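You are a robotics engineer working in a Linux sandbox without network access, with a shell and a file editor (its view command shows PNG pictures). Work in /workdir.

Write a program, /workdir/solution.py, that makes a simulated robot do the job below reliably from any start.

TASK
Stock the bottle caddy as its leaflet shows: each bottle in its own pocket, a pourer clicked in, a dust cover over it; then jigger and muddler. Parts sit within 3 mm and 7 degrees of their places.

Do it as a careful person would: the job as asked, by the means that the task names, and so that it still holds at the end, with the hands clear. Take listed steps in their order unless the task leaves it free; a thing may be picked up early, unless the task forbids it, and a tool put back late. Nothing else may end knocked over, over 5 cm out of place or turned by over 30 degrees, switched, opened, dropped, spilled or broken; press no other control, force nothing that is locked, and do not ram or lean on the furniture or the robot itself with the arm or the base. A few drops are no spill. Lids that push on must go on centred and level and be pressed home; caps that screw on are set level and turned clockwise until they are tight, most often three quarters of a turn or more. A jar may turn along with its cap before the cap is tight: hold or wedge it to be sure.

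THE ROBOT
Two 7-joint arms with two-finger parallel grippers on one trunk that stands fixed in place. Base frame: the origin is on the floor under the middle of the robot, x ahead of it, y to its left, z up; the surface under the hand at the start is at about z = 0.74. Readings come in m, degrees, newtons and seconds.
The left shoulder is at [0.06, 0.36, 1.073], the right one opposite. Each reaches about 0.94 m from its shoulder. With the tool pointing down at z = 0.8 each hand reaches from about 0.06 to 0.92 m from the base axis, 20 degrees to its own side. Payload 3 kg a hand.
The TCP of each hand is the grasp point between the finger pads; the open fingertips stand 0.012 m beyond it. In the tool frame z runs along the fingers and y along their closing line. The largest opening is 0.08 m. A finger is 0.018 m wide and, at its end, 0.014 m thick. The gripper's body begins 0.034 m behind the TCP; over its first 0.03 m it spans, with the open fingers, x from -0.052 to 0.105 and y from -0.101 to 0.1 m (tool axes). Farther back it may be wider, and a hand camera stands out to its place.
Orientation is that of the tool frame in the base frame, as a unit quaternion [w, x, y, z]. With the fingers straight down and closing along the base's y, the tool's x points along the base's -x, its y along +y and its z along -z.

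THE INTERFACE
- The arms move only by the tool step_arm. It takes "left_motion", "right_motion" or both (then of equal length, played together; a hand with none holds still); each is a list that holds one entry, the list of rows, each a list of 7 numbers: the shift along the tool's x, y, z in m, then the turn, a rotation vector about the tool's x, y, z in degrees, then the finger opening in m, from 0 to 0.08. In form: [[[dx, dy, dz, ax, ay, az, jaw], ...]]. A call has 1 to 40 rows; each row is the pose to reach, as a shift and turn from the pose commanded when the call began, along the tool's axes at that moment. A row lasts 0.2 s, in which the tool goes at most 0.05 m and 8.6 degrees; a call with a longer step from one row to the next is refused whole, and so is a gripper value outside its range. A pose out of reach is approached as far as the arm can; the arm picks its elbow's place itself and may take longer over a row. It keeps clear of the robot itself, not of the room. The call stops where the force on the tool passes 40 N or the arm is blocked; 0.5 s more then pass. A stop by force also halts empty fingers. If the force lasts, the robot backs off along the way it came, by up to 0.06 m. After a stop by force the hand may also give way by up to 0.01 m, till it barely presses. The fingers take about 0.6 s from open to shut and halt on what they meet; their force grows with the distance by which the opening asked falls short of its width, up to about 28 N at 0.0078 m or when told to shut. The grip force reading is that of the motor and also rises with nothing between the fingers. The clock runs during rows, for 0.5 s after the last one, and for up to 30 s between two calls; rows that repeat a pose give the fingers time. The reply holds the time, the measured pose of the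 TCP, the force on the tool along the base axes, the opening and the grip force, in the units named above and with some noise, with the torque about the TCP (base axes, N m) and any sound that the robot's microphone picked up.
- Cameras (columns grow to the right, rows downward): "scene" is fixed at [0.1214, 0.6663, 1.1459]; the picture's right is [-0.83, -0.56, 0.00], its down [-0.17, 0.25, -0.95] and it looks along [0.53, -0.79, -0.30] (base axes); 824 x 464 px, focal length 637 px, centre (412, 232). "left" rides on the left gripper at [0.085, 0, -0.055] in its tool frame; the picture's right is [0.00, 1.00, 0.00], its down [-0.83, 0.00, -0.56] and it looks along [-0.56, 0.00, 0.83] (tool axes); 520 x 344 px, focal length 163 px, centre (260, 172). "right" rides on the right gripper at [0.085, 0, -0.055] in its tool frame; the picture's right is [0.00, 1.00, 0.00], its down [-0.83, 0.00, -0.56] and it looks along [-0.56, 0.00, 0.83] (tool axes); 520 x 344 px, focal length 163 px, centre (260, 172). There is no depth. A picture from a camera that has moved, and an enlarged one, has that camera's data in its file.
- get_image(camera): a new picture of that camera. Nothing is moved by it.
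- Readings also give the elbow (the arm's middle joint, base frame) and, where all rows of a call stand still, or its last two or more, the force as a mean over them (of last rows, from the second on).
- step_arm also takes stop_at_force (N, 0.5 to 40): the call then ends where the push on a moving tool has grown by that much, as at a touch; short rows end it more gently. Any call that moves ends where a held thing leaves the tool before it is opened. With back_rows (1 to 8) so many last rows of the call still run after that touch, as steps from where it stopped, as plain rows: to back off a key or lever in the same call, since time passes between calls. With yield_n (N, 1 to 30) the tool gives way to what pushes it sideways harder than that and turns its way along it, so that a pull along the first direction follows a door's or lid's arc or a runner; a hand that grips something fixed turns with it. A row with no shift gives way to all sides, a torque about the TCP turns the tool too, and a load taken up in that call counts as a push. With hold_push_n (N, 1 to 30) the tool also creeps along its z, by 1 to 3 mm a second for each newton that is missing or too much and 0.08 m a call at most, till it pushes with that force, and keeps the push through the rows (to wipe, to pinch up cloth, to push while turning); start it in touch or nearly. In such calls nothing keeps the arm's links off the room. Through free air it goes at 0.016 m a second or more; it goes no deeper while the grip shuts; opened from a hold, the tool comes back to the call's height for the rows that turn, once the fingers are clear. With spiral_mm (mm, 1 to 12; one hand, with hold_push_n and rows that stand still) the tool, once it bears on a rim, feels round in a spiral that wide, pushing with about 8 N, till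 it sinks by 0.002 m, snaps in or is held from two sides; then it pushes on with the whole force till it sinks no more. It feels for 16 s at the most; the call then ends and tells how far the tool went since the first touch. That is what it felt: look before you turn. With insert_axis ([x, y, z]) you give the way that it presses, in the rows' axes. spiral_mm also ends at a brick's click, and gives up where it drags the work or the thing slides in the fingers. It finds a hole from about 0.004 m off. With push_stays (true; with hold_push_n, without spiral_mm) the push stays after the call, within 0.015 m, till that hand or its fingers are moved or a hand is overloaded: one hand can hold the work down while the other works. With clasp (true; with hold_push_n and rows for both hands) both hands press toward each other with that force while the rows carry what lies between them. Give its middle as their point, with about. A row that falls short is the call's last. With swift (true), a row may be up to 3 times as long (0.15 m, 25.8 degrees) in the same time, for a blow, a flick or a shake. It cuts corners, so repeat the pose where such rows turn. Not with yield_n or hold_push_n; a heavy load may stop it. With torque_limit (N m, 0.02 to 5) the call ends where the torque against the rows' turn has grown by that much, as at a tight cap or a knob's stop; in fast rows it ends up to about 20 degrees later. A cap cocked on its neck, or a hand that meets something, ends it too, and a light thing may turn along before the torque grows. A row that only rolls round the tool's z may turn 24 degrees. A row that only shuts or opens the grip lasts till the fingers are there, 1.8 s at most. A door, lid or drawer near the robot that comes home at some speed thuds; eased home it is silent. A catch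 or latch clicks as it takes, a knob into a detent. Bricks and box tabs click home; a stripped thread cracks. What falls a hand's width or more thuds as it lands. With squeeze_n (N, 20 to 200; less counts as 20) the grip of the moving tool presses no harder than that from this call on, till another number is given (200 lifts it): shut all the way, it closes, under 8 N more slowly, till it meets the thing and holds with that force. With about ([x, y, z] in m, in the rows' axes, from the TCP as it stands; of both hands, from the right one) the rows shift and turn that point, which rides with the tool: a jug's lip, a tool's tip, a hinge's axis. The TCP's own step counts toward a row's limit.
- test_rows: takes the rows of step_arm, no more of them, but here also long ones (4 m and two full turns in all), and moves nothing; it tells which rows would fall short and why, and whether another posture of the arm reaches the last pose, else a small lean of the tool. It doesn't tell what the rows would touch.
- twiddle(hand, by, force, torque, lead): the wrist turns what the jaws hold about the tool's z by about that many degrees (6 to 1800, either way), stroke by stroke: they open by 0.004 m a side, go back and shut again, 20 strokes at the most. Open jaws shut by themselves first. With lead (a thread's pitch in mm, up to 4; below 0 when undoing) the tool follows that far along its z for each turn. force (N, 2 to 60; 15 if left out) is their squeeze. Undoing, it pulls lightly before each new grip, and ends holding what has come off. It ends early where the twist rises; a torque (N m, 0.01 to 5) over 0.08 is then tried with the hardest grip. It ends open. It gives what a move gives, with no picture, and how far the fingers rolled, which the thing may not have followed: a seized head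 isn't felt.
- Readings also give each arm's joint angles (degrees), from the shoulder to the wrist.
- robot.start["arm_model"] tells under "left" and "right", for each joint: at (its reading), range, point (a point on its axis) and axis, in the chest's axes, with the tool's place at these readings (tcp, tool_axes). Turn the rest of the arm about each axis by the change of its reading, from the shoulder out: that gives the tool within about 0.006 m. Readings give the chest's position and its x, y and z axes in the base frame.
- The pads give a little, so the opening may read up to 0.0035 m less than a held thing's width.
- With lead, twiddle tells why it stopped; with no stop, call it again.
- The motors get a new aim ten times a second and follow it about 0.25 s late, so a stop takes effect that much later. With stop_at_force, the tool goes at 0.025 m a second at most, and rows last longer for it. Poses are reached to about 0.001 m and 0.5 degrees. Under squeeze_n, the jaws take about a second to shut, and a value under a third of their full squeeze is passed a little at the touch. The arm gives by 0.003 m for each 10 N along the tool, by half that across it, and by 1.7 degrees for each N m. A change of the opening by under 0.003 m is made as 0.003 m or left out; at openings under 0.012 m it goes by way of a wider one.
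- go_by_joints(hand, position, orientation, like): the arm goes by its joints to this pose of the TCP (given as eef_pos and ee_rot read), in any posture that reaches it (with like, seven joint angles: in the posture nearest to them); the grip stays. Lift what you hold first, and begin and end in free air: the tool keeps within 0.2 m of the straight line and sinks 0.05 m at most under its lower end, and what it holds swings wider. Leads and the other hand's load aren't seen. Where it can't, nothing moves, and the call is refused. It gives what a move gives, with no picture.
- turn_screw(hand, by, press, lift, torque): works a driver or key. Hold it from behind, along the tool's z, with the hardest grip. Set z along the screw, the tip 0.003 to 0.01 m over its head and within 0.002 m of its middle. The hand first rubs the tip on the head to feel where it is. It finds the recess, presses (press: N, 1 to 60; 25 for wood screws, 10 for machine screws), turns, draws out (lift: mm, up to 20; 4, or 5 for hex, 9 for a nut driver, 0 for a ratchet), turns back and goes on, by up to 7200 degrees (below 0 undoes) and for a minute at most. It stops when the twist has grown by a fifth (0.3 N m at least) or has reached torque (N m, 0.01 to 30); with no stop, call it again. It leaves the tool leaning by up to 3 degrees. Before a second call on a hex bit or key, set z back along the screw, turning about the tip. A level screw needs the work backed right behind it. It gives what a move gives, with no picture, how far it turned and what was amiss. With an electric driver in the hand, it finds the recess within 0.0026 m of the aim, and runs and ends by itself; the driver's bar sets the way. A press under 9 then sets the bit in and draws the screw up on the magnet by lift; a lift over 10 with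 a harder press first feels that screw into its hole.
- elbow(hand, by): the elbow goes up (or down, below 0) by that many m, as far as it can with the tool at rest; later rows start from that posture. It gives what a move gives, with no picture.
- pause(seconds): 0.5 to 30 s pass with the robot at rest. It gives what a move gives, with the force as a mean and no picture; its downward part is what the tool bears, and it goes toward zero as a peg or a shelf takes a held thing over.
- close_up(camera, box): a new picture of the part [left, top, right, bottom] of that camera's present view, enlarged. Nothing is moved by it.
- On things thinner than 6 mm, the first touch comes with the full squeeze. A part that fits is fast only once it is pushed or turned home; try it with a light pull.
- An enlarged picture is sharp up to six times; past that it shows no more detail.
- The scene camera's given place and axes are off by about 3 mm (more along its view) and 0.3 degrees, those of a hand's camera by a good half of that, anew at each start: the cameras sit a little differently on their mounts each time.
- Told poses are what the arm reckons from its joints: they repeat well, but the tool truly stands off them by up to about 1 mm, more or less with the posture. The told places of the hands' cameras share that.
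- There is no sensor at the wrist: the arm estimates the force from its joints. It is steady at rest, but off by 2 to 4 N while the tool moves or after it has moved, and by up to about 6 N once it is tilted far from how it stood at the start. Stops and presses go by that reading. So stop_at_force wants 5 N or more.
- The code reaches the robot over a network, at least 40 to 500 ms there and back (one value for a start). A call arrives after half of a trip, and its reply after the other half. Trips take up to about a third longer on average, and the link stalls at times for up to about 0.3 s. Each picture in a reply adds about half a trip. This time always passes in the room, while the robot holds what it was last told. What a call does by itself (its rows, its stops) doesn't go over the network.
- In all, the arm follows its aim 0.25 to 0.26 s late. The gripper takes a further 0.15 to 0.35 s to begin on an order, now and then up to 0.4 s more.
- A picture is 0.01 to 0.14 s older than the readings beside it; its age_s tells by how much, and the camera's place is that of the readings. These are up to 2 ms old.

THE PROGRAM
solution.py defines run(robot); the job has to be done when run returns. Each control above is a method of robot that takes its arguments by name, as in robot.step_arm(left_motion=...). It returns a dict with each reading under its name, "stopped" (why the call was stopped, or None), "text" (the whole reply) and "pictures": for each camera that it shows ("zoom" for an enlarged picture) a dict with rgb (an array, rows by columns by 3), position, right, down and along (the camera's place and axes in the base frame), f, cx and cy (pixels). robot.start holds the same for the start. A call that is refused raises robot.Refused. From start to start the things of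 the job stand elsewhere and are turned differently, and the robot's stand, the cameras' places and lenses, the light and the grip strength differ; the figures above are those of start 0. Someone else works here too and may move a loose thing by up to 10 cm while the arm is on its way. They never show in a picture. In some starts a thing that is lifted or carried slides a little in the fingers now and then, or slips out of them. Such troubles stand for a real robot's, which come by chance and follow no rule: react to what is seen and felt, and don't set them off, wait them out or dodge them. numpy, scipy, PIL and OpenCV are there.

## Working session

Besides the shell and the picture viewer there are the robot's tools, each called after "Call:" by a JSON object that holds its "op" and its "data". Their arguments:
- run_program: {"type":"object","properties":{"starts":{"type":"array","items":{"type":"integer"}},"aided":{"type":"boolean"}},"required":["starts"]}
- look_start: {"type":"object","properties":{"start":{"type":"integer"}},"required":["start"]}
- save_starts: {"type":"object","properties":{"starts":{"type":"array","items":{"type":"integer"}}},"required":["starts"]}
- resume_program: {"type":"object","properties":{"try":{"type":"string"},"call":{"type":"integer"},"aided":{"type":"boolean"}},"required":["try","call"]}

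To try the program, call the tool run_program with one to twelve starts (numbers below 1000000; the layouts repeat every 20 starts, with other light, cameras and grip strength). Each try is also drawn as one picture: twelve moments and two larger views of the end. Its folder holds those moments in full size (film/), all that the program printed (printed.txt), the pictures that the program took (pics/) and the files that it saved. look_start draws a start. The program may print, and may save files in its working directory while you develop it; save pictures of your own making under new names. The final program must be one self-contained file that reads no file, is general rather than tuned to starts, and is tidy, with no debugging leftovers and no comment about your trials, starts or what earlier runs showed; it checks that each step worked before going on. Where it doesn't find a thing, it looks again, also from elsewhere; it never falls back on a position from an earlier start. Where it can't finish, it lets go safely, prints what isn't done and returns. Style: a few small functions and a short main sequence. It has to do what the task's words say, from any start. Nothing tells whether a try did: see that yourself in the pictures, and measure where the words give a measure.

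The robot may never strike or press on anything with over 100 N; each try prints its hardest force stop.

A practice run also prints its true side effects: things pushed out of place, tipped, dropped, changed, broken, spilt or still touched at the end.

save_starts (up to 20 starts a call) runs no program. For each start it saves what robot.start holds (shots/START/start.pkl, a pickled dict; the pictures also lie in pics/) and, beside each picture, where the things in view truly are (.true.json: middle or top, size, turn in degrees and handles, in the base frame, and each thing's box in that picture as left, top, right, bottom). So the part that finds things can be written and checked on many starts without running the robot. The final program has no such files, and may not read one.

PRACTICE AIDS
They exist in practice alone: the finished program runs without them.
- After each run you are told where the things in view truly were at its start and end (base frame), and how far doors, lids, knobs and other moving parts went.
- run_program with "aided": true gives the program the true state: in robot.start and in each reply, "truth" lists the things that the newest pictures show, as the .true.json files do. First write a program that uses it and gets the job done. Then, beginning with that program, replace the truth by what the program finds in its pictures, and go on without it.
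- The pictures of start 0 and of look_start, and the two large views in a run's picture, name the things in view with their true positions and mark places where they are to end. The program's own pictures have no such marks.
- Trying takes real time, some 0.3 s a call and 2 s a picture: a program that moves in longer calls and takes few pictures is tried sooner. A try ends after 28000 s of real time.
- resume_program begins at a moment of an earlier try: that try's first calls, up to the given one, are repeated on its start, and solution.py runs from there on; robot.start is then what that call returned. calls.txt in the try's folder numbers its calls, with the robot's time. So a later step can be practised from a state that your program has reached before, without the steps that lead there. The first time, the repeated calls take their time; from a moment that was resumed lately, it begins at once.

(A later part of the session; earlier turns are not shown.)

```bash
cd /workdir; cat src/a_base.py src/b_shapes.py
```

```text
"""Stocks the bottle caddy: bottles, pourers, dust covers, then jigger and muddler.

Lengths are in m (shape tables in mm), angles in degrees, poses are 4 x 4 matrices in the base frame.
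A thing's pose has its origin in the middle of its foot and its z along its axis.
"""
import copy
import itertools

import cv2
import numpy as np
from numpy.linalg import inv
from scipy.spatial.transform import Rotation

TABLE = 0.74
X, Y, Z = np.eye(3)


class Trouble(Exception):
    """A step did not go as planned."""


class Lost(Trouble):
    """A thing is not where it was thought to be."""


def note(*words):
    """DEV"""


def shift(x, y=None, z=None):
    """A move by a vector or by three numbers; an array of vectors gives an array of poses."""
    vectors = np.asarray(x if y is None else (x, y, z))
    poses = np.tile(np.eye(4), (*vectors.shape[:-1], 1, 1))
    poses[..., :3, 3] = vectors
    return poses


def turn(axis, degrees):
    """Rotation about an axis through the origin; an array of angles gives an array of poses."""
    vectors = np.multiply.outer(np.radians(degrees), axis)
    poses = np.tile(np.eye(4), (*vectors.shape[:-1], 1, 1))
    poses[..., :3, :3] = Rotation.from_rotvec(vectors.reshape(-1, 3)).as_matrix().reshape(*vectors.shape, 3)
    return poses


def apply(pose, points):
    return np.asarray(points) @ np.swapaxes(pose[..., :3, :3], -1, -2) + pose[..., None, :3, 3]


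def dot(a, b):
    return np.einsum("...i,...i->...", a, b)


def length(vector):
    return np.sqrt(dot(vector, vector))


def unit(vector):
    return vector / (length(vector)[..., None] + 1e-12)


def angle(a, b):
    return np.degrees(np.arccos(np.clip(dot(unit(a), unit(b)), -1, 1)))


def nearest_spin(pose, other):
    """A pose turned about its z so that it differs least from another."""
    local = inv(pose) @ other
    return pose @ turn(Z, np.degrees(np.arctan2(local[1, 0] - local[0, 1], local[0, 0] + local[1, 1])))


def above(pose, height):
    return shift(height * Z) @ pose


def grid(xs, ys, z=TABLE):
    return np.stack(np.broadcast_arrays(np.asarray(xs)[:, None], np.asarray(ys), z), -1)


SPINS = turn(Z, np.arange(0, 360, 15))

# ---------------------------------------------------------------- the shapes of the things

class Shape:
    """The edges and colours by which a thing is known, and the space that it fills."""

    def __init__(self):
        self.edges = np.zeros((0, 13))  # point, tangent, the normals of both faces, whether drawn by colour or shade
        self.limbs = np.zeros((0, 8))   # slices of round surfaces: middle, step along the axis, radius, slope
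        self.discs = []                 # slices that can hide other edges: middle, radius
        self.spots = []                 # point, colour
        self.solids = []                # convex clouds of points

    def lathe(self, profile, drawn=(), at=(0, 0, 0), step=7):
        """Adds a round body. The profile's (height, radius) go up its outside and down its inside."""
        profile = np.array([(profile[0][0], 0), *profile, (profile[-1][0], 0)]) / 1000
        at, steps = np.array(at) / 1000, np.diff(profile, axis=0)
        for k, (height, radius) in enumerate(profile[1:-1]):
            before, after = unit(steps[k]), unit(steps[k + 1])
            if before[0] * after[1] - before[1] * after[0] < 1e-6:
                self.rim(at + height * Z, Z, radius, before, after, k in drawn, step)
                self.discs.append((at + height * Z, radius))
            if steps[k + 1][0] > 0:
                self.tube(at + height * Z, at + profile[k + 2][0] * Z, radius, profile[k + 2][1], step)
        return self

    def rim(self, middle, axis, radius, before, after, drawn, step):
        """Adds a circular edge between two stretches of a profile."""
        count = max(10, int(2000 * np.pi * radius / step))
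        out = turn(axis, np.arange(count) * 360 / count)[:, :3, 1]
        self.edges = np.r_[self.edges, np.c_[middle + radius * out, np.cross(axis, out) * 2 * np.pi * radius / count,
                                             before[0] * out - before[1] * axis, after[0] * out - after[1] * axis, [drawn] * count]]
        return self

    def tube(self, start, end, first, last, step):
        span = length(end - start)
        count = int(np.ceil(1000 * span / step))
        share = (np.arange(count)[:, None] + 0.5) / count
        self.limbs = np.r_[self.limbs, np.c_[start + share * (end - start), [(end - start) / count] * count,
                                             first + share * (last - first), [(last - first) / span] * count]]
        out = turn(Z, np.arange(0, 360, 30))[:, :3, 0]
        self.solids.append(np.r_[start + first * out, end + last * out])
        return self

    def slab(self, corners, thickness=0, step=12):
        """Adds a plate, given its upper face's corners counterclockwise."""
        corners = np.array(corners) / 1000
        for a, b in zip(corners, np.roll(corners, -1, 0)):
            count = int(np.ceil(1000 * length(b - a) / step))
            points = a + (np.arange(count)[:, None] + 0.5) / count * (b - a)
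            for depth, face in ((0, Z), (thickness / 1000, -Z)):
                rest = [*(b - a) / count, *face, *np.cross(unit(b - a), Z), 0]
                self.edges = np.r_[self.edges, np.c_[points - depth * Z, [rest] * count]]
        self.solids.append(corners)
        return self

    def cloud(self):
        return np.concatenate(self.solids)

    def sketch(self):
        """The shape with a third of its outline, for a quick search."""
        sketch = copy.copy(self)
        sketch.edges, sketch.limbs = self.edges[::3], self.limbs[::3]
        return sketch

    def turned(self, spin):
        """The shape turned about its axis."""
        turned = copy.copy(self)
        turned.edges, turned.limbs = (np.c_[apply(spin, rows[:, :count].reshape(-1, 3)).reshape(-1, count), rows[:, count:]]
                                      for rows, count in ((self.edges, 12), (self.limbs, 6)))
        return turned

    def holding(self, other, place):
        """The shape as it looks with another one standing at a place."""
        both = copy.copy(self)
        both.edges, both.limbs = (np.r_[mine, theirs + np.pad(place, (0, theirs.shape[1] - 3))]
                                  for mine, theirs in ((self.edges, other.edges), (self.limbs, other.limbs)))
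        both.discs = self.discs + [(middle + place, radius) for middle, radius in other.discs]
        both.spots = [spot for spot in self.spots if length((spot[0] - place)[:2]) > 0.01]
        both.spots += [(point + place, colour) for point, colour in other.spots]
        return both

    def paint(self, colour, *points):
        self.spots += [(np.array(point) / 1000, colour) for point in points]
        return self

    def outline(self, eyes):
        """Points, tangents and visibility of the edges that show from each eye (all in the shape's frame)."""
        eyes, edges, limbs = eyes[:, None], self.edges, self.limbs
        first, second = (dot(edges[:, k:k + 3], eyes - edges[:, :3]) > 0 for k in (6, 9))
        shown = [(first != second) | (first & (edges[:, 12] > 0))]
        points, tangents = ([np.broadcast_to(edges[:, k:k + 3], (*first.shape, 3))] for k in (0, 3))
        axis, sight = unit(limbs[:, 3:6]), eyes - limbs[:, :3]
        across = sight - dot(sight, axis)[..., None] * axis
        cos = ((limbs[:, 6] + limbs[:, 7] * dot(sight, axis)) / (length(across) + 1e-9))[..., None]
        for side in (-1, 1):
            out = cos * unit(across) + side * np.sqrt(np.clip(1 - cos ** 2, 0, 1)) * np.cross(axis, unit(across))
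            points.append(limbs[:, :3] + limbs[:, 6:7] * out)
            tangents.append((axis + limbs[:, 7:8] * out) * length(limbs[:, 3:6])[:, None])
            shown.append(abs(cos[..., 0]) < 1)
        points, tangents, shown = (np.concatenate(part, 1) for part in (points, tangents, shown))
        rays = eyes - points
        for middle, radius in self.discs:
            way = (middle[2] - points[..., 2]) / (rays[..., 2] + 1e-12)
            shown &= (way < 1e-3) | (length(points + way[..., None] * rays - middle) > radius - 0.0002)
        return points, tangents, shown


def rectangle(depth, width, z, x=0, y=0):
    return [(x + a * depth / 2, y + b * width / 2, z) for a, b in ((-1, -1), (1, -1), (1, 1), (-1, 1))]


def on_axis(*heights):
    return [(0, 0, height) for height in heights]


def ring(foot, top, radius):
    """The profile of a socket with a chamfered mouth."""
    return [(foot, radius), (top, radius), (top - 2.5, radius - 2.4), (foot, radius - 2.4)]


def bottle(colour, drawn, *heights):
    profile = [(0, 24), (36, 24), (39, 24), (88, 24), (90, 24), (100.5, 24), (126, 12.4), (155, 12.4),
               (155, 15.5), (160, 15.5), (160, 10.2), (140, 10.2)]
    return Shape().lathe(profile, drawn).paint(colour, *on_axis(*heights))


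BOTTLES = ("rum", "cacao", "banana", "curacao")
POCKETS = dict(zip(BOTTLES, [(38.1, y, 16) for y in (111, 37, -37, -111)]))
SEATS = {**POCKETS, "jigger": (-45, 74, 16), "muddler": (-45, -74, 16)}
MUDDLER_STAND = (60, 0, 10)


def caddy():
    shape = Shape().slab(rectangle(146.7, 302.1, 16), 14.6)
    for (x, y, z), colour in zip(POCKETS.values(), ("white", None, "yellow", "blue")):
        shape.lathe(ring(z, 47.8, 28.2), (1,), (x, y, 0), 9).paint("black", (x, y, 43))
        if colour:
            shape.slab(rectangle(13.6, 56.5, z, 1.4, y), step=6).paint(colour, (1.4, y - 25, z), (1.4, y + 25, z))
    shape.lathe(ring(16, 24, 21.2), (1,), (*SEATS["jigger"][:2], 0))
    return shape.lathe(ring(16, 50, 15.5), (1,), (*SEATS["muddler"][:2], 0))


def block():
    shape = Shape().slab(rectangle(168.3, 109, 10), 10)
    for x, y in itertools.product((-50, 5), (-28, 28)):
        shape.lathe(ring(10, 27.7, 13.7), (1,), (x, y, 0))
    shape.lathe(ring(10, 39.6, 17.5), (1,), (*MUDDLER_STAND[:2], 0))
    return shape.paint("wood", *itertools.product((-76, -22, 34, 76), (-46, 46), [10]))


def leaflet():
    shape = Shape().slab([(0, -211, 2), (149, -211, 266), (149, 211, 266), (0, 211, 2)])
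    shape.solids = [np.array(rectangle(10, 422, min(1.78 * x + 9, 266), x)) / 1000 for x in range(5, 200, 10)]
    return shape.paint("white", *[(x, y, 1.78 * x) for x in (8, 60, 140) for y in (-200, 200)])


def table():
    """The front right corner of the table. Walls stand at its right and back; its left part belongs to another job."""
    shape = Shape().slab(rectangle(543, 900, 0, 271.5, 450), step=10)
    shape.edges = shape.edges[(shape.edges[:, :2] < (0.54, 0.89)).all(1)]
    shape.solids = np.array([rectangle(2000, 300, 2000, 0, -168), rectangle(300, 3000, 2000, 700, 1000),
                             rectangle(500, 200, 80, 280, 935), rectangle(500, 700, 260, 280, 1380)]) / 1000
    return shape.paint("any", (250, 250, 0))


def pourer():
    """A pourer as far as it looks the same from all sides."""
    profile = [(0, 6), (4.5, 6), (6, 8.3), (22, 8.3), (22, 12), (27, 12.5), (32, 12.3), (35.3, 10.4), (35.3, 4.4)]
    shape = Shape().lathe(profile, (4, 7), step=3).tube(0.0353 * Z, 0.054 * Z, 0.0044, 0.0037, 3)
    shape.solids += Shape().tube(0.054 * Z, 0.074 * Z, 0.004, 0.01, 3).solids
    return shape.paint("black", *on_axis(4, 10, 16)).paint("light", *on_axis(28))


def spout():
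    """A pourer whose spout is bent toward x."""
    start, knee, tip = np.array([(0.5, 0, 54), (2.4, 0, 63.4), (7.6, 0, 73.3)]) / 1000
    shape = pourer().tube(start, knee, 0.0037, 0.0032, 1.5).tube(knee, tip, 0.0032, 0.0025, 1.5)
    return shape.rim(tip, unit(tip - knee), 0.0025, (1, 0), (0, -1), True, 0.6)


SHAPES = {
    "rum": bottle("cream", (1, 4, 10), 45, 62, 80),
    "cacao": bottle("brown", (2, 3, 10), 20, 62, 105, 140),
    "banana": bottle("yellow", (2, 3, 10), 20, 62, 105, 140),
    "curacao": bottle("blue", (2, 3, 10), 20, 62, 105, 140),
    "cover": Shape().lathe([(0, 16), (59.4, 15.7)], step=5).paint("red", *on_axis(8, 30, 52)),
    "jigger": Shape().lathe([(0, 17.8), (30, 9), (74.5, 20.5), (74.5, 19.3), (32, 8)], (2,), step=5)
                     .paint("brass", *on_axis(8, 30, 55)),
    "muddler": Shape().lathe([(0, 12), (34, 12.2), (85, 7.8), (125, 10.9), (135, 7)], step=5)
                      .paint("wood", *on_axis(45, 70, 95, 122)),
    "pourer": pourer(),
    "spout": spout(),
    "caddy": caddy(),
    "block": block(),
    "leaflet": leaflet(),
    "other leaflet": leaflet(),
    "table": table(),
}
```

```bash
cd /workdir; cat src/c_sight.py src/e_arm.py
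```

```text
# ---------------------------------------------------------------- finding things in pictures

COLOURS = {  # ranges of log(red / green), log(blue / green) and log(brightness)
    "red": ((0.7, 3), (-1.1, 0), (3.2, 6)),
    "brown": ((0.35, 1), (-0.9, -0.2), (0, 3.6)),
    "yellow": ((0.1, 0.45), (-4, -1.2), (3.4, 6)),
    "blue": ((-3, -0.1), (0.15, 3), (2.5, 6)),
    "brass": ((0.1, 0.9), (-4, -0.9), (2.8, 6)),
    "wood": ((0.16, 0.45), (-1.25, -0.38), (3.7, 6)),
    "black": ((-0.1, 0.3), (-0.35, 0.1), (0, 3.4)),
    "white": ((-0.05, 0.15), (-0.3, 0), (4.7, 6)),
    "light": ((-0.3, 0.5), (-1.3, 0.3), (3.7, 6)),
    "cream": ((-0.03, 0.17), (-0.38, -0.08), (3.4, 6)),
    "any": ((-9, 9), (-9, 9), (0, 9)),
}


def sample(image, pixels):
    """The image's values at pixel places, zero outside it."""
    flat = (pixels.reshape(-1, 2) - 0.5).astype(np.float32)
    padded = np.pad(flat, ((0, -len(flat) % 512), (0, 0))).reshape(-1, 512, 2)
    values = cv2.remap(image, padded, None, cv2.INTER_LINEAR)
    return values.reshape(-1, *image.shape[2:])[:len(flat)].reshape(*pixels.shape[:-1], *image.shape[2:])


def edge_field(rgb):
    """Thin ridges along all edges, about 1 high; their two parts tell the doubled angle of the edge's normal."""
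    image = cv2.GaussianBlur(rgb.astype(np.float32), (0, 0), 1)
    gx, gy = cv2.Scharr(image, -1, 1, 0), cv2.Scharr(image, -1, 0, 1)
    xx, yy, xy = dot(gx, gx), dot(gy, gy), dot(gx, gy)
    strength = np.sqrt(xx + yy) + 1e-6
    peak = cv2.dilate(strength, np.ones((3, 3)))
    rise = peak - cv2.erode(strength, np.ones((7, 7)))
    gain = (strength / peak) ** 6 * (rise / peak) ** 2 * rise ** 2 / (rise ** 2 + (3 * np.percentile(strength, 30)) ** 2)
    return np.dstack([xx - yy, 2 * xy]) * (gain / strength ** 2)[..., None]


class Camera:
    """How a camera truly sits on its mount."""

    def __init__(self):
        self.mount = np.eye(4)


class View:
    """One picture, with what is worked out from it."""

    def __init__(self, picture, camera):
        self.camera, self.rgb, self.f = camera, picture["rgb"], picture["f"]
        self.centre, self.size = np.array([picture["cx"], picture["cy"]]), self.rgb.shape[1::-1]
        self.told = np.r_[np.array([picture[key] for key in ("right", "down", "along", "position")]).T, [[0, 0, 0, 1]]]
        self.edges = edge_field(self.rgb)
        self.soft_edges = 2 * cv2.GaussianBlur(self.edges, (0, 0), 1.6)
        red, green, blue = np.log(cv2.GaussianBlur(self.rgb, (0, 0), 0.8) + np.float32(6)).transpose(2, 0, 1)
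        self.tones = np.dstack([red - green, blue - green, (red + green + blue) / 3])

    @property
    def pose(self):
        return self.told @ self.camera.mount

    def pixels(self, points):
        """Where points in the camera's frame show, and whether that is inside the picture."""
        pixels = self.centre + self.f * points[..., :2] / np.maximum(points[..., 2:], 0.01)
        return pixels, ((pixels > 2) & (pixels < np.subtract(self.size, 2))).all(-1)

    def project(self, points):
        return self.pixels((points - self.pose[:3, 3]) @ self.pose[:3, :3])

    def takes_in(self, middles, radius):
        """Whether any of a ball round each of these points is in the picture."""
        local, half = (middles - self.pose[:3, 3]) @ self.pose[:3, :3], np.divide(self.size, 2)
        return (abs(self.pixels(local)[0] - half) < half + self.f * radius / np.maximum(local[:, 2:], 0.01)).all(1)

    def outline(self, shape, poses):
        """The shape's edges at these poses: points in the camera's frame, pixels, normals, lengths in pixels."""
        local = inv(self.pose) @ poses
        points, tangents, shown = shape.outline(inv(local)[:, :3, 3])
        pixels, inside = self.pixels(apply(local, points))
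        along = self.pixels(apply(local, points + tangents))[0] - pixels
        return apply(local, points), pixels, unit(along)[..., ::-1] * (1, -1), length(along) * (shown & inside)


def edge_match(field, pixels, normals):
    x, y = np.moveaxis(normals, -1, 0)
    return np.clip(dot(sample(field, pixels), np.stack([x * x - y * y, 2 * x * y], -1)), -1, 1)


def edge_evidence(view, shape, poses):
    _, pixels, normals, spans = view.outline(shape, poses)
    return dot(spans, edge_match(view.soft_edges, pixels, normals)) / 30, spans.sum(-1) / 30


def colour_evidence(view, shape, poses):
    pixels, inside = view.project(apply(poses, np.array([point for point, _ in shape.spots])))
    tones = sample(view.tones, pixels)
    excess = (tones - np.clip(tones, *np.transpose([COLOURS[name] for _, name in shape.spots], (2, 0, 1)))) / (0.07, 0.12, 0.2)
    return dot(inside, np.exp(-dot(excess, excess))), inside.sum(-1)


def agreement(evidence, shape, poses, views):
    """The share of the shape's outline or colours that the pictures bear out at each pose."""
    tally, cloud = np.zeros((2, len(poses))), shape.cloud()
    middles, radius = apply(poses, cloud.mean(0)[None])[:, 0], length(cloud - cloud.mean(0)).max()
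    for view in views:
        near = np.flatnonzero(view.takes_in(middles, radius))
        for start in range(0, len(near), 1000):
            part = near[start:start + 1000]
            tally[:, part] += evidence(view, shape, poses[part])
    return tally[0] / (tally[1] + 1)


def score(shape, pose, views):
    edges, colours = (agreement(evidence, shape, pose[None], views)[0] for evidence in (edge_evidence, colour_evidence))
    return edges * np.sqrt(colours)


def likeness(shape, pose, views):
    """Like the score, but by the outline alone: close up, the hand's shadow changes colours."""
    return agreement(edge_evidence, shape, pose[None], views)[0]


def best_fit(shape, poses, views, freedom):
    """Fits a shape from each of some poses, and gives the best likeness and its pose."""
    fits = [fit(shape, pose, views, freedom, 0.002) for pose in poses]
    return max(((likeness(shape, pose, views), pose) for pose in fits), key=lambda match: match[0])


def likeliest(shape, poses, views, count=3):
    """The few poses at which the outline matches best."""
    poses = poses.reshape(-1, 4, 4)
    return poses[np.argsort(-agreement(edge_evidence, shape, poses, views))[:count]]


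def search(shape, poses, views, count=1, apart=0.025, keep=25000):
    """The best matches of a shape near the given poses, best first: score and fitted pose."""
    poses = poses.reshape(-1, 4, 4)
    colours = agreement(colour_evidence, shape, poses, views)
    best = np.argsort(-colours)[:min(keep, (colours >= 0.35 * colours.max()).sum())]
    poses, found = poses[best], []
    values = agreement(edge_evidence, shape.sketch(), poses, views) * np.sqrt(colours[best])
    middles = apply(poses, shape.cloud().mean(0)[None])[:, 0]
    while len(found) < count + 3 and values.max() > 0:
        best = np.argmax(values)
        pose = fit(shape, poses[best], views, level(poses[best]))
        found.append((score(shape, pose, views), pose))
        values[length(middles - middles[best]) < apart] = 0
    return sorted(found, key=lambda match: -match[0])[:count]


def fit(shape, pose, views, freedom, reach=0.003, calibrate=False):
    """Draws the shape's outline onto the edges that lie within about `reach` of it.

    Each row of freedom is a likely step (shift, turn in radians) in the shape's frame.
    With calibrate, the mount of the views' camera is fitted too."""
    mount = np.diag([0.002] * 3 + [0.003] * 3)[:6 * calibrate]
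    gone = np.zeros(len(freedom) + len(mount))
    views = [view for view in views if view.outline(shape, pose[None])[3].any()] or views[:1]
    for spread in np.geomspace(reach, 0.0002, 10):
        weight, pull = np.eye(len(gone)), -gone
        for view in views:
            points, pixels, normals, spans = (part[0] for part in view.outline(shape, pose[None]))
            points, pixels, normals, spans = (part[spans > 0] for part in (points, pixels, normals, spans))
            if not len(points):
                continue
            scale = view.f / points[:, 2:]
            blur = np.maximum(spread * scale, 1)
            offsets = np.linspace(-2.5, 2.5, 41) * blur
            match = edge_match(view.edges, pixels[:, None] + offsets[..., None] * normals[:, None], normals[:, None])
            match = np.maximum(match, 0) ** 2 * np.exp(-0.5 * (offsets / blur) ** 2)
            trust = match.max(1) * np.minimum(spans, 8) / 8 / blur[:, 0] ** 2
            push = scale * np.c_[normals, -dot(normals, points[:, :2]) / points[:, 2]]
            local = inv(view.pose) @ pose
            effect = np.c_[np.c_[push @ local[:3, :3], np.cross(points - local[:3, 3], push) @ local[:3, :3]] @ freedom.T,
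                           -np.c_[push, np.cross(points, push)] @ mount.T]
            weight = weight + effect.T * trust @ effect
            pull = pull + effect.T * trust @ (dot(match, offsets) / (match.sum(1) + 1e-9))
        step = np.linalg.solve(weight, pull)
        gone += step
        pose = pose @ twist(step[:len(freedom)] @ freedom)
        views[0].camera.mount = views[0].camera.mount @ twist(step[len(freedom):] @ mount)
    return pose


def twist(step):
    return shift(step[:3]) @ turn(step[3:], np.degrees(1))


def freedom(frame, shifts, turns):
    """Likely steps along (mm) and about (degrees) the axes of a frame that is given in the shape's own."""
    axes = frame[:3, :3].T
    steps = np.block([[axes, np.zeros((3, 3))], [np.cross(frame[:3, 3], axes), axes]])
    return steps * np.r_[np.divide(shifts, 1000), np.radians(turns)][:, None]


def level(pose, slide=4, swivel=4):
    """The freedom of a thing that rests on a level surface."""
    return freedom(inv(pose) @ shift(pose[:3, 3]), (slide, slide, 0), (0, 0, swivel))


# ---------------------------------------------------------------- the arms

DOWN = turn(Y, 180)


def box(low, high):
    """Points on the faces of a box (corners in mm)."""
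    points = np.stack(np.meshgrid(*[np.linspace(a, b, int((b - a) / 10) + 2) for a, b in zip(low, high)]), -1).reshape(-1, 3)
    return points[((points == low) | (points == high)).any(1)] / 1000


PALM = np.r_[box((-20, -92, -47), (20, 92, -34)), box((-20, -101, -125), (20, 101, -45)), box((-34, -60, -125), (34, 60, -60)),
             box((34, -6, -91), (72, 6, -58)), box((70, -15, -70), (100, 15, -40))]
FINGER = np.r_[box((-9, 0, -12), (9, 14, 12)), box((-10, 0, -34), (10, 22, -16))]


def hand(jaw):
    """Points on the hand, in the tool's frame."""
    return np.r_[PALM, FINGER + jaw / 2 * Y, -(FINGER + jaw / 2 * Y) * (1, 1, -1)]


class Arm:
    """One arm with its gripper and camera."""

    def __init__(self, robot, side):
        self.robot, self.side, self.camera = robot, side, Camera()
        self.read(robot.start)
        self.aim, self.jaw = self.pose, min(self.width, 0.08)
        self.load = self.hold = self.grip = None  # the thing in the fingers, its pose in the tool's frame, how it is held
        model, chest = robot.start["arm_model"][side], shift(robot.start["chest position"])
        chest[:3, :3] = np.transpose(robot.start["chest axes"])
        self.pivots, self.axes = apply(chest, model["point"]), unit(model["axis"] @ chest[:3, :3].T)
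        self.home, self.home_pose = np.array(model["at"]), self.pose
        self.low, self.high = np.transpose(model["range"]) + [[10, 10, 10, 34, 10, 10, 8], [-10] * 6 + [-8]]
        self.lens = View(robot.start["pictures"][side], self.camera)
        self.lens.told = inv(self.pose) @ self.lens.told
        self.set_berth(0.5 if side == "left" else -0.36)

    def set_berth(self, y):
        """Chooses where the arm waits while the other one works."""
        self.berth = shift(0.3, y, 1.15) @ DOWN
        self.rest = self.solve(self.berth[None])[0][0]
        forearm = self.links(self.rest[None])[0]
        self.berth_solids = [forearm, apply(self.berth, hand(0.08))]

    def read(self, reply, still=False):
        self.reply, self.still, self.joints = reply, still, np.array(reply[self.side + "_joint angles"])
        self.width, self.force = reply[self.side + "_gripper_width"], np.array(reply[self.side + "_force"])
        self.pose = shift(reply[self.side + "_eef_pos"])
        self.pose[:3, :3] = Rotation.from_quat(np.roll(reply[self.side + "_ee_rot"], -1)).as_matrix()

    def forward(self, joints):
        """Tool poses, and a point and the direction of each joint's axis, for rows of joint angles."""
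        motion, pivots, axes = np.tile(np.eye(4), (len(joints), 1, 1)), [], []
        for pivot, axis, change in zip(self.pivots, self.axes, (joints - self.home).T):
            pivots.append(motion[:, :3, :3] @ pivot + motion[:, :3, 3])
            axes.append(motion[:, :3, :3] @ axis)
            motion = motion @ shift(pivot) @ turn(axis, change) @ shift(-pivot)
        return motion @ self.home_pose, np.stack(pivots, 1), np.stack(axes, 1)

    def links(self, joints):
        """Points on the forearm and wrist, for rows of joint angles."""
        tool, pivots, _ = self.forward(joints)
        chain = np.concatenate([pivots[:, 3:5], apply(tool, np.outer((-0.25, -0.15), Z))], 1)
        shares = np.linspace(0, 1, 6)[:, None, None, None]
        spine = np.concatenate(chain[:, :-1] * shares + chain[:, 1:] * (1 - shares), 1)
        ball = 0.06 * unit(np.array(list(itertools.product((-1, 0, 1), (-1, 0, 1), (-1, 0)))))
        return (spine[:, :, None] + ball).reshape(len(joints), spine.shape[1] * len(ball), 3)

    def body(self, joints):
        """Points on the forearm, the hand and its load, for rows of joint angles."""
        load = apply(self.hold, self.load.shape.cloud()) if self.load else np.zeros((0, 3))
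        return np.concatenate([self.links(joints), apply(self.forward(joints)[0], np.r_[hand(self.width), load])], 1)

    def solve(self, poses, seed=None):
        """Joint angles for each pose, with the elbow up or near the seed, and whether they reach it."""
        joints = np.zeros((len(poses), 7)) + ([0, 20, 0, 100, 0, 60, -45] if seed is None else seed)
        if seed is None:
            outward = poses[:, :3, 3] - self.pivots[0]
            joints[:, 0] = np.degrees(np.arctan2(outward[:, 1], outward[:, 0])) * self.axes[0, 2]
        for count in range(30):
            tool, pivots, axes = self.forward(joints)
            error = np.c_[poses[:, :3, 3] - tool[:, :3, 3], 0.2 * Rotation.from_matrix(
                poses[:, :3, :3] @ np.swapaxes(tool[:, :3, :3], 1, 2)).as_rotvec()]
            effect = np.concatenate([np.cross(axes, tool[:, None, :3, 3] - pivots), 0.2 * axes], 2)
            tidy = -np.radians(joints) * [0, 0, 0.4, 0, 0.1, 0, 0] * (seed is None and count < 24)
            wanted = error - np.einsum("nji,nj->ni", effect, tidy)
            step = tidy + (effect @ np.linalg.solve(np.swapaxes(effect, 1, 2) @ effect + 1e-4 * np.eye(6), wanted[..., None]))[..., 0]
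            joints += np.degrees(step / np.maximum(1, abs(step).max(1, keepdims=True) / 0.5))
            joints[:, :6] = np.clip(joints[:, :6], self.low[:6], self.high[:6])
            if seed is None:
                joints[:, 6] = (joints[:, 6] + 225) % 360 - 225
            elif abs(step).max() < 1e-4:
                break
        return joints, (length(error) < 5e-4) & (joints[:, 6] > self.low[6]) & (joints[:, 6] < self.high[6])

    def strain(self, joints):
        """Grows from 0 as joints come near their limits."""
        return (np.clip(1 - np.minimum(joints - self.low, self.high - joints) / 25, 0, 1) ** 2).sum(-1)

    def swing(self, pose, joints):
        """Goes to a pose by the joints, in short stages, and tells whether nothing stopped it."""
        stages = np.linspace(self.joints, joints, 2 + int(abs(joints - self.joints).max() / 60))[1:]
        for stage, like in zip([*self.forward(stages)[0][:-1], pose], stages):
            quaternion = np.roll(Rotation.from_matrix(stage[:3, :3]).as_quat(), 1)
            note("swing", self, like)
            self.read(self.robot.go_by_joints(hand=self.side, position=stage[:3, 3].tolist(),
                                              orientation=quaternion.tolist(), like=like.tolist()))
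            self.aim = self.pose if self.reply["stopped"] else stage
            if self.reply["stopped"]:
                return False
        return True

    def move(self, pose=None, jaw=None, speed=0.1, rest=0, **options):
        """Goes straight to a pose and tells whether nothing stopped it."""
        pose, self.jaw = self.aim if pose is None else pose, self.jaw if jaw is None else jaw
        step = inv(self.aim) @ pose
        step = np.r_[step[:3, 3], Rotation.from_matrix(step[:3, :3]).as_rotvec(degrees=True)]
        count = int(np.clip(np.ceil(max(length(step[:3]) / speed / 0.2, length(step[3:]) / 7)), 1, 40 - rest))
        rows = [[*(step * min(k / count, 1)).tolist(), self.jaw] for k in range(1, count + rest + 1)]
        self.read(self.robot.step_arm(**{self.side + "_motion": [rows]}, **options))
        self.aim = self.pose if self.reply["stopped"] else pose
        return not self.reply["stopped"]

    def wait(self, seconds):
        self.read(self.robot.pause(seconds=seconds), still=True)

    def look(self, points=None):
        """A picture of the camera's whole view, or enlarged round some points."""
        if not self.still:
            self.wait(0.5)
        if points is None:
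            picture = self.robot.get_image(camera=self.side)["pictures"][self.side]
        else:
            size = np.array(self.lens.size)
            pixels = np.clip(self.lens.project(apply(inv(self.pose), points))[0], 0, size)
            half = size / 2 * np.clip(np.max((np.ptp(pixels, axis=0) + 8) / size), 1 / 6, 1)
            middle = np.clip((pixels.min(0) + pixels.max(0)) / 2, half, size - half)
            corners = [round(value) for value in (*(middle - half), *(middle + half))]
            picture = self.robot.close_up(camera=self.side, box=corners)["pictures"]["zoom"]
        return View({**picture, "position": (self.pose @ self.lens.told)[:3, 3]}, self.camera)

    def sees(self, point):
        """Whether a point lies in the part of the picture that the fingers leave free."""
        pixel, inside = self.lens.project(apply(inv(self.pose), [point])[0])
        return inside and pixel[1] < 0.6 * self.lens.size[1]
```

```bash
cd /workdir; cat src/f_space.py src/g_survey.py
```

```text
# ---------------------------------------------------------------- free space and travel

class Thing:
    def __init__(self, kind, pose):
        self.kind, self.shape, self.pose = kind, SHAPES[kind], pose
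        self.stocked = False

    def cloud(self):
        return apply(self.pose, self.shape.cloud())

    def solids(self):
        return [apply(self.pose, solid) for solid in self.shape.solids]


class Space:
    """Maps of the height up to which some solids fill the room, grown by several margins."""
    CELL, CORNER, SIZE, MARGINS = 0.002, np.array([-0.2, -0.9]), np.array([750, 900]), (0.002, 0.006, 0.012, 0.02)

    def __init__(self, solids):
        heights = np.zeros(self.SIZE[::-1], np.float32)
        for solid in sorted(solids, key=lambda solid: solid[:, 2].max()):
            cv2.fillConvexPoly(heights, cv2.convexHull(self.cells(solid)), solid[:, 2].max())
        discs = [cv2.getStructuringElement(cv2.MORPH_ELLIPSE, (2 * round(margin / self.CELL) + 1,) * 2) for margin in self.MARGINS]
        self.levels = np.dstack([np.maximum(cv2.dilate(heights, disc) + margin - self.MARGINS[0], TABLE)
                                 for disc, margin in zip(discs, self.MARGINS)])

    def cells(self, points):
        return np.round((points[..., :2] - self.CORNER) / self.CELL).astype(np.int32)

    def heights(self, points):
        cells = np.clip(self.cells(points), 0, self.SIZE - 1)
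        return self.levels[cells[..., 1], cells[..., 0]]

    def intrusions(self, points):
        """How many of each set of points lie within each margin of something."""
        return (self.heights(points) > points[..., 2:]).sum(-2)


def crowding(close):
    return np.sqrt(close).mean(-1) / 2


def rate(arm, space, poses, jaw, rise=0.15, margin=0):
    """The cost of each tool pose, infinite where the arm can't come straight down to it, and its joint angles."""
    close = np.concatenate([space.intrusions(apply(part, hand(jaw))) for part in np.array_split(poses, len(poses) // 300 + 1)])
    costs, joints, free = np.full(len(poses), np.inf), np.zeros((len(poses), 7)), close[:, margin] == 0
    if free.any():
        low, reached = arm.solve(poses[free])
        high, raised = arm.solve(shift(rise * Z) @ poses[free], low)
        close = close[free] + space.intrusions(arm.links(low))
        cost = crowding(close) + arm.strain(low) + arm.strain(high)
        costs[free], joints[free] = np.where(reached & raised & (close[:, margin] == 0), cost, np.inf), low
    return costs, joints


def routes(arm, wall, pose, joints):
    """Ways to a pose, the lowest first: straight up and off the wall, across by the joints, and in again."""
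    heights = np.arange(min(arm.aim[2, 3], pose[2, 3], 1.2), 1.25, 0.03)
    for vias, height in itertools.product(([], [arm.berth]), heights):
        tops = [shift(0, 0, max(0, height - end[2, 3])) @ end for end in (arm.aim, pose)]
        gates = [shift(0, max(0, wall + 0.14 - top[1, 3]), 0) @ top for top in tops]
        stops = np.array([tops[0], gates[0], *vias, gates[1], tops[1]])
        seeds = [arm.joints] * 2 + [arm.rest] * len(vias) + [joints] * 2
        postures, reached = arm.solve(stops, np.array(seeds))
        if reached[2:].all():
            yield stops, postures


def travel(bench, arm, pose, joints):
    """Brings the tool to a pose in free air, clear of the other arm and of all that is known on the table."""
    if pose is not arm.berth:
        park(bench, bench.other(arm))
    space = bench.space(arm, arm.load)
    for stops, postures in routes(arm, bench.wall, pose, joints):
        path = np.concatenate([np.linspace(a, b, 3 + int(abs(b - a).max() / 1.5)) for a, b in zip(postures, postures[1:])])
        close, by_wall = space.intrusions(arm.body(path)), arm.forward(path)[0][:, 1, 3] < bench.wall + 0.135
        if np.where(by_wall, close[:, 0], close[:, -1]).max() <= close[0, 0]:
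            break
    else:
        raise Trouble(f"no free way for the {arm.side} arm")
    for k, stop in enumerate([*stops, pose]):
        if 2 <= k < len(stops) - 1:
            arrived = arm.swing(stop, postures[k])
        else:
            arrived = np.allclose(stop, arm.aim, atol=1e-4) or arm.move(stop)
        if not arrived:
            raise Trouble(f"the {arm.side} arm was stopped on its way: {arm.reply['stopped']}")


def go(bench, arm, poses):
    """Goes to the first of these poses that the arm can take, and tells whether there was one."""
    costs, joints = rate(arm, bench.space(arm, arm.load), poses, 0.08, rise=0, margin=-1)
    if np.isfinite(costs).any():
        first = np.argmax(np.isfinite(costs))
        travel(bench, arm, poses[first], joints[first])
    return np.isfinite(costs).any()


def park(bench, arm):
    if not np.allclose(arm.aim, arm.berth):
        travel(bench, arm, arm.berth, arm.rest)


# ---------------------------------------------------------------- the survey of the table

STOCK = {"cover": 4, "banana": 1, "curacao": 1, "cacao": 1, "jigger": 1, "muddler": 1, "pourer": 4, "rum": 1}
SURE, ALIKE = 0.08, 0.12  # the least score and the least likeness at which a thing counts as seen
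OVERVIEWS = {"left": shift(0.45, 0.33, 1.2) @ DOWN, "right": shift(0.45, -0.25, 1.2) @ DOWN}
STATIONS = {  # where the hands take pictures: offset from the caddy, and turn about the vertical
    "right": [(-0.14, -0.26, 0.3, 0), (0, -0.26, 0.3, 0), (-0.14, -0.05, 0.32, 0),
              (-0.05, 0, 0.23, -75), (-0.05, 0, 0.23, 75), (-0.05, -0.05, 0.23, 150)],
    "left": [(-0.14, 0.3, 0.32, 0), (0, 0.3, 0.32, 0), (-0.14, 0.1, 0.32, 0), (-0.1, 0.12, 0.23, -75), (-0.1, 0.12, 0.23, 75)],
}


class Bench:
    """The robot's arms and all that they know to be on the table."""

    def __init__(self, robot):
        self.robot, self.arms, self.things = robot, [Arm(robot, side) for side in STATIONS], []
        self.random, self.calibrated, self.failures = np.random.default_rng(0), False, []

    def other(self, arm):
        return self.arms[arm is self.arms[0]]

    def all(self, kind):
        return [thing for thing in self.things if thing.kind == kind]

    def one(self, kind):
        if not self.all(kind):
            raise Lost(f"the {kind} is not to be seen")
        return self.all(kind)[0]

    def loose(self):
        return [thing for thing in self.things if thing.kind in STOCK and not thing.stocked]

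    def doubts(self, poses):
        """An extra cost for tool poses like those at which taking a thing has failed."""
        return sum(4 * (length(poses[:, :3, 3] - pose[:3, 3]) < 0.01) * (abs(poses - pose).max((1, 2)) < 0.2) for pose in self.failures)

    def space(self, arm=None, *without):
        """The room as an arm finds it while the other one waits."""
        solids = [solid for thing in self.things if thing not in without for solid in thing.solids()]
        return Space(solids + (self.other(arm).berth_solids if arm else []))

    def move(self, thing, pose):
        """Notes a thing's new pose; what is stocked goes with the caddy."""
        for carried in self.things:
            if thing.kind == "caddy" and carried.stocked:
                carried.pose = pose @ inv(thing.pose) @ carried.pose
        thing.pose = pose

    @property
    def wall(self):
        return self.one("table").pose[1, 3] - 0.02 if self.all("table") else -1


def find_fixture(bench, kind, views, places, turns, **options):
    """Finds a large thing anew."""
    poses = shift(places.reshape(-1, 1, 3)) @ turn(Z, turns)
    for value, pose in search(bench.one(kind).shape if bench.all(kind) else SHAPES[kind], poses, views, **options):
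        note(kind, round(value, 2), pose[:2, 3].round(3))
        if value > SURE and bench.all(kind):
            bench.move(bench.one(kind), pose)
        elif value > SURE:
            bench.things.append(Thing(kind, pose))


def find_table(bench, views):
    x, y = bench.one("caddy").pose[:2, 3]
    find_fixture(bench, "table", views, grid(x + np.arange(-0.36, -0.1, 0.004), y + np.arange(-0.6, -0.25, 0.004)), [0])
    bench.arms[0].set_berth(max(bench.wall + 0.17, -0.5))


def overview(bench):
    """Finds the caddy, the leaflets and the table's corner from high up."""
    views = []
    for arm in reversed(bench.arms):
        go(bench, arm, shift(bench.random.uniform(-0.02, 0.02, (5, 3))) @ OVERVIEWS[arm.side])
        views.append(arm.look())
    find_fixture(bench, "caddy", views, grid(np.arange(0.35, 1, 0.005), np.arange(-0.45, 0.3, 0.005)), np.arange(-15, 16, 3), keep=2000)
    x, y = bench.one("caddy").pose[:2, 3]
    for kind, offset in (("leaflet", 0), ("other leaflet", 0.7)):
        find_fixture(bench, kind, views, grid(x + np.arange(0.04, 0.22, 0.005), y + offset + np.arange(-0.2, 0.2, 0.005)), np.arange(-8, 9, 2))
    if not bench.all("table"):
        find_table(bench, views)


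def tour(bench, arm):
    """Enlarged pictures of the table from several sides; those of the empty caddy tell how the camera sits."""
    caddy, views, of_caddy = bench.one("caddy"), [], []
    origin = shift(caddy.pose[:3, 3])
    tiles = [apply(origin, np.array(rectangle(270, 330, 20, x, y)) / 1000) for x in (-155, 100) for y in (-290, 0, 290)]
    for *offset, yaw in STATIONS[arm.side][:3 if bench.calibrated else None]:
        station = origin @ shift(offset + bench.random.uniform(-0.01, 0.01, 3)) @ turn(Z, yaw) @ DOWN
        if go(bench, arm, shift(np.outer(np.arange(0, 0.4, 0.05), arm.berth[:3, 3] - station[:3, 3])) @ station):
            views += [arm.look(tile) for tile in tiles if arm.sees(tile.mean(0)) and length(tile.mean(0) - arm.pose[:3, 3]) < 0.44]
            if abs(offset[1]) < 0.2:
                of_caddy.append(arm.look(caddy.cloud()))
    if of_caddy:
        bench.move(caddy, fit(caddy.shape, caddy.pose, of_caddy, level(caddy.pose), 0.006, not bench.calibrated))
    return views


def lying(kind, step=15):
    """Poses of a thing lying with its middle over the origin."""
    cloud = SHAPES[kind].cloud()
    radius, middle = length(cloud[:, :2]).max(), cloud[:, 2].max() / 2
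    return turn(Z, np.arange(0, 360, step)) @ shift(-middle, 0, radius) @ turn(Y, 90)


def floor_places(bench, step=0.004):
    """Where on the table, the block and the caddy's plate another thing could be."""
    (front, right), y = bench.one("table").pose[:2, 3], bench.one("caddy").pose[1, 3]
    places = grid(front + np.arange(0.003, 0.53, step), np.arange(right + 0.008, y + 0.48, step)).reshape(-1, 3)
    places[:, 2] = bench.space().heights(places)[:, 0]
    return places[places[:, 2] < TABLE + 0.017]


def missing(bench, kind):
    return STOCK[kind] - len(bench.all(kind)) - (len(bench.all("spout")) if kind == "pourer" else 0)


def find_stock(bench, kind, views, places, fallen=False):
    """Looks at some places for the things of a kind that are not yet known."""
    if missing(bench, kind) and len(places):
        poses = shift(places[:, None]) @ (lying(kind) if fallen or kind == "pourer" else np.eye(4))
        found = search(SHAPES[kind], poses, views, missing(bench, kind))
        note(kind, [(round(v, 2), p[:3, 3].round(3)) for v, p in found])
        bench.things += [Thing(kind, pose) for value, pose in found if value > SURE]


def take_stock(bench, views):
    """Finds the block and everything that is not yet in the caddy."""
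    bench.things = [thing for thing in bench.things if thing not in bench.loose() + bench.all("block")]
    find_table(bench, views)
    places = floor_places(bench)
    find_fixture(bench, "block", views, places[places[:, 2] < TABLE + 0.001], np.arange(-24, 25, 4), keep=1500)
    for block in bench.all("block"):
        find_stock(bench, "muddler", views, apply(block.pose, [np.divide(MUDDLER_STAND, 1000)]))
    for kind in STOCK:
        find_stock(bench, kind, views, floor_places(bench))


def survey(bench):
    overview(bench)
    views = [view for arm in bench.arms for view in tour(bench, arm)]
    bench.calibrated = True
    take_stock(bench, views)



def two_views(bench, points, height):
    """Close pictures of some points from two sides, taken from a height above them by the arm that gets there best."""
    top = shift(*points.mean(0)[:2], points[:, 2].max() + height)
    poses = (top @ SPINS[:, None] @ turn(Y, [0, -30]) @ DOWN).reshape(-1, 4, 4)
    alike, pairs = 4 * (poses[:, :3, 1] @ poses[:, :3, 1].T) ** 2, []
    for arm in bench.arms:
        costs, joints = rate(arm, bench.space(arm), poses, arm.width, rise=0.03, margin=-1)
        firsts = costs + abs(joints - arm.joints).max(1) / 100
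        costs = firsts[:, None] + costs + alike + abs(joints[:, None] - joints).max(2) / 100
        pair = list(np.unravel_index(np.argmin(costs), costs.shape))
        pairs.append((costs.min(), arm, poses[pair], joints[pair]))
    cost, arm, poses, joints = min(pairs, key=lambda pair: pair[0])
    if not np.isfinite(cost):
        raise Trouble("no way to have a close look")
    views = []
    for pose, posture in zip(poses, joints):
        travel(bench, arm, pose, posture)
        views.append(arm.look(points))
    return views


def seek(bench, thing):
    """Looks for a thing round the place where it no longer is."""
    middle = thing.cloud().mean(0)
    bench.things.remove(thing)
    views = two_views(bench, apply(shift(*middle[:2], TABLE), np.array(rectangle(280, 280, 30)) / 1000), 0.22)
    places = floor_places(bench)
    find_stock(bench, thing.kind, views, places[length((places - middle)[:, :2]) < 0.13])
    if missing(bench, thing.kind):
        raise Lost(f"the {thing.kind} is gone")
```

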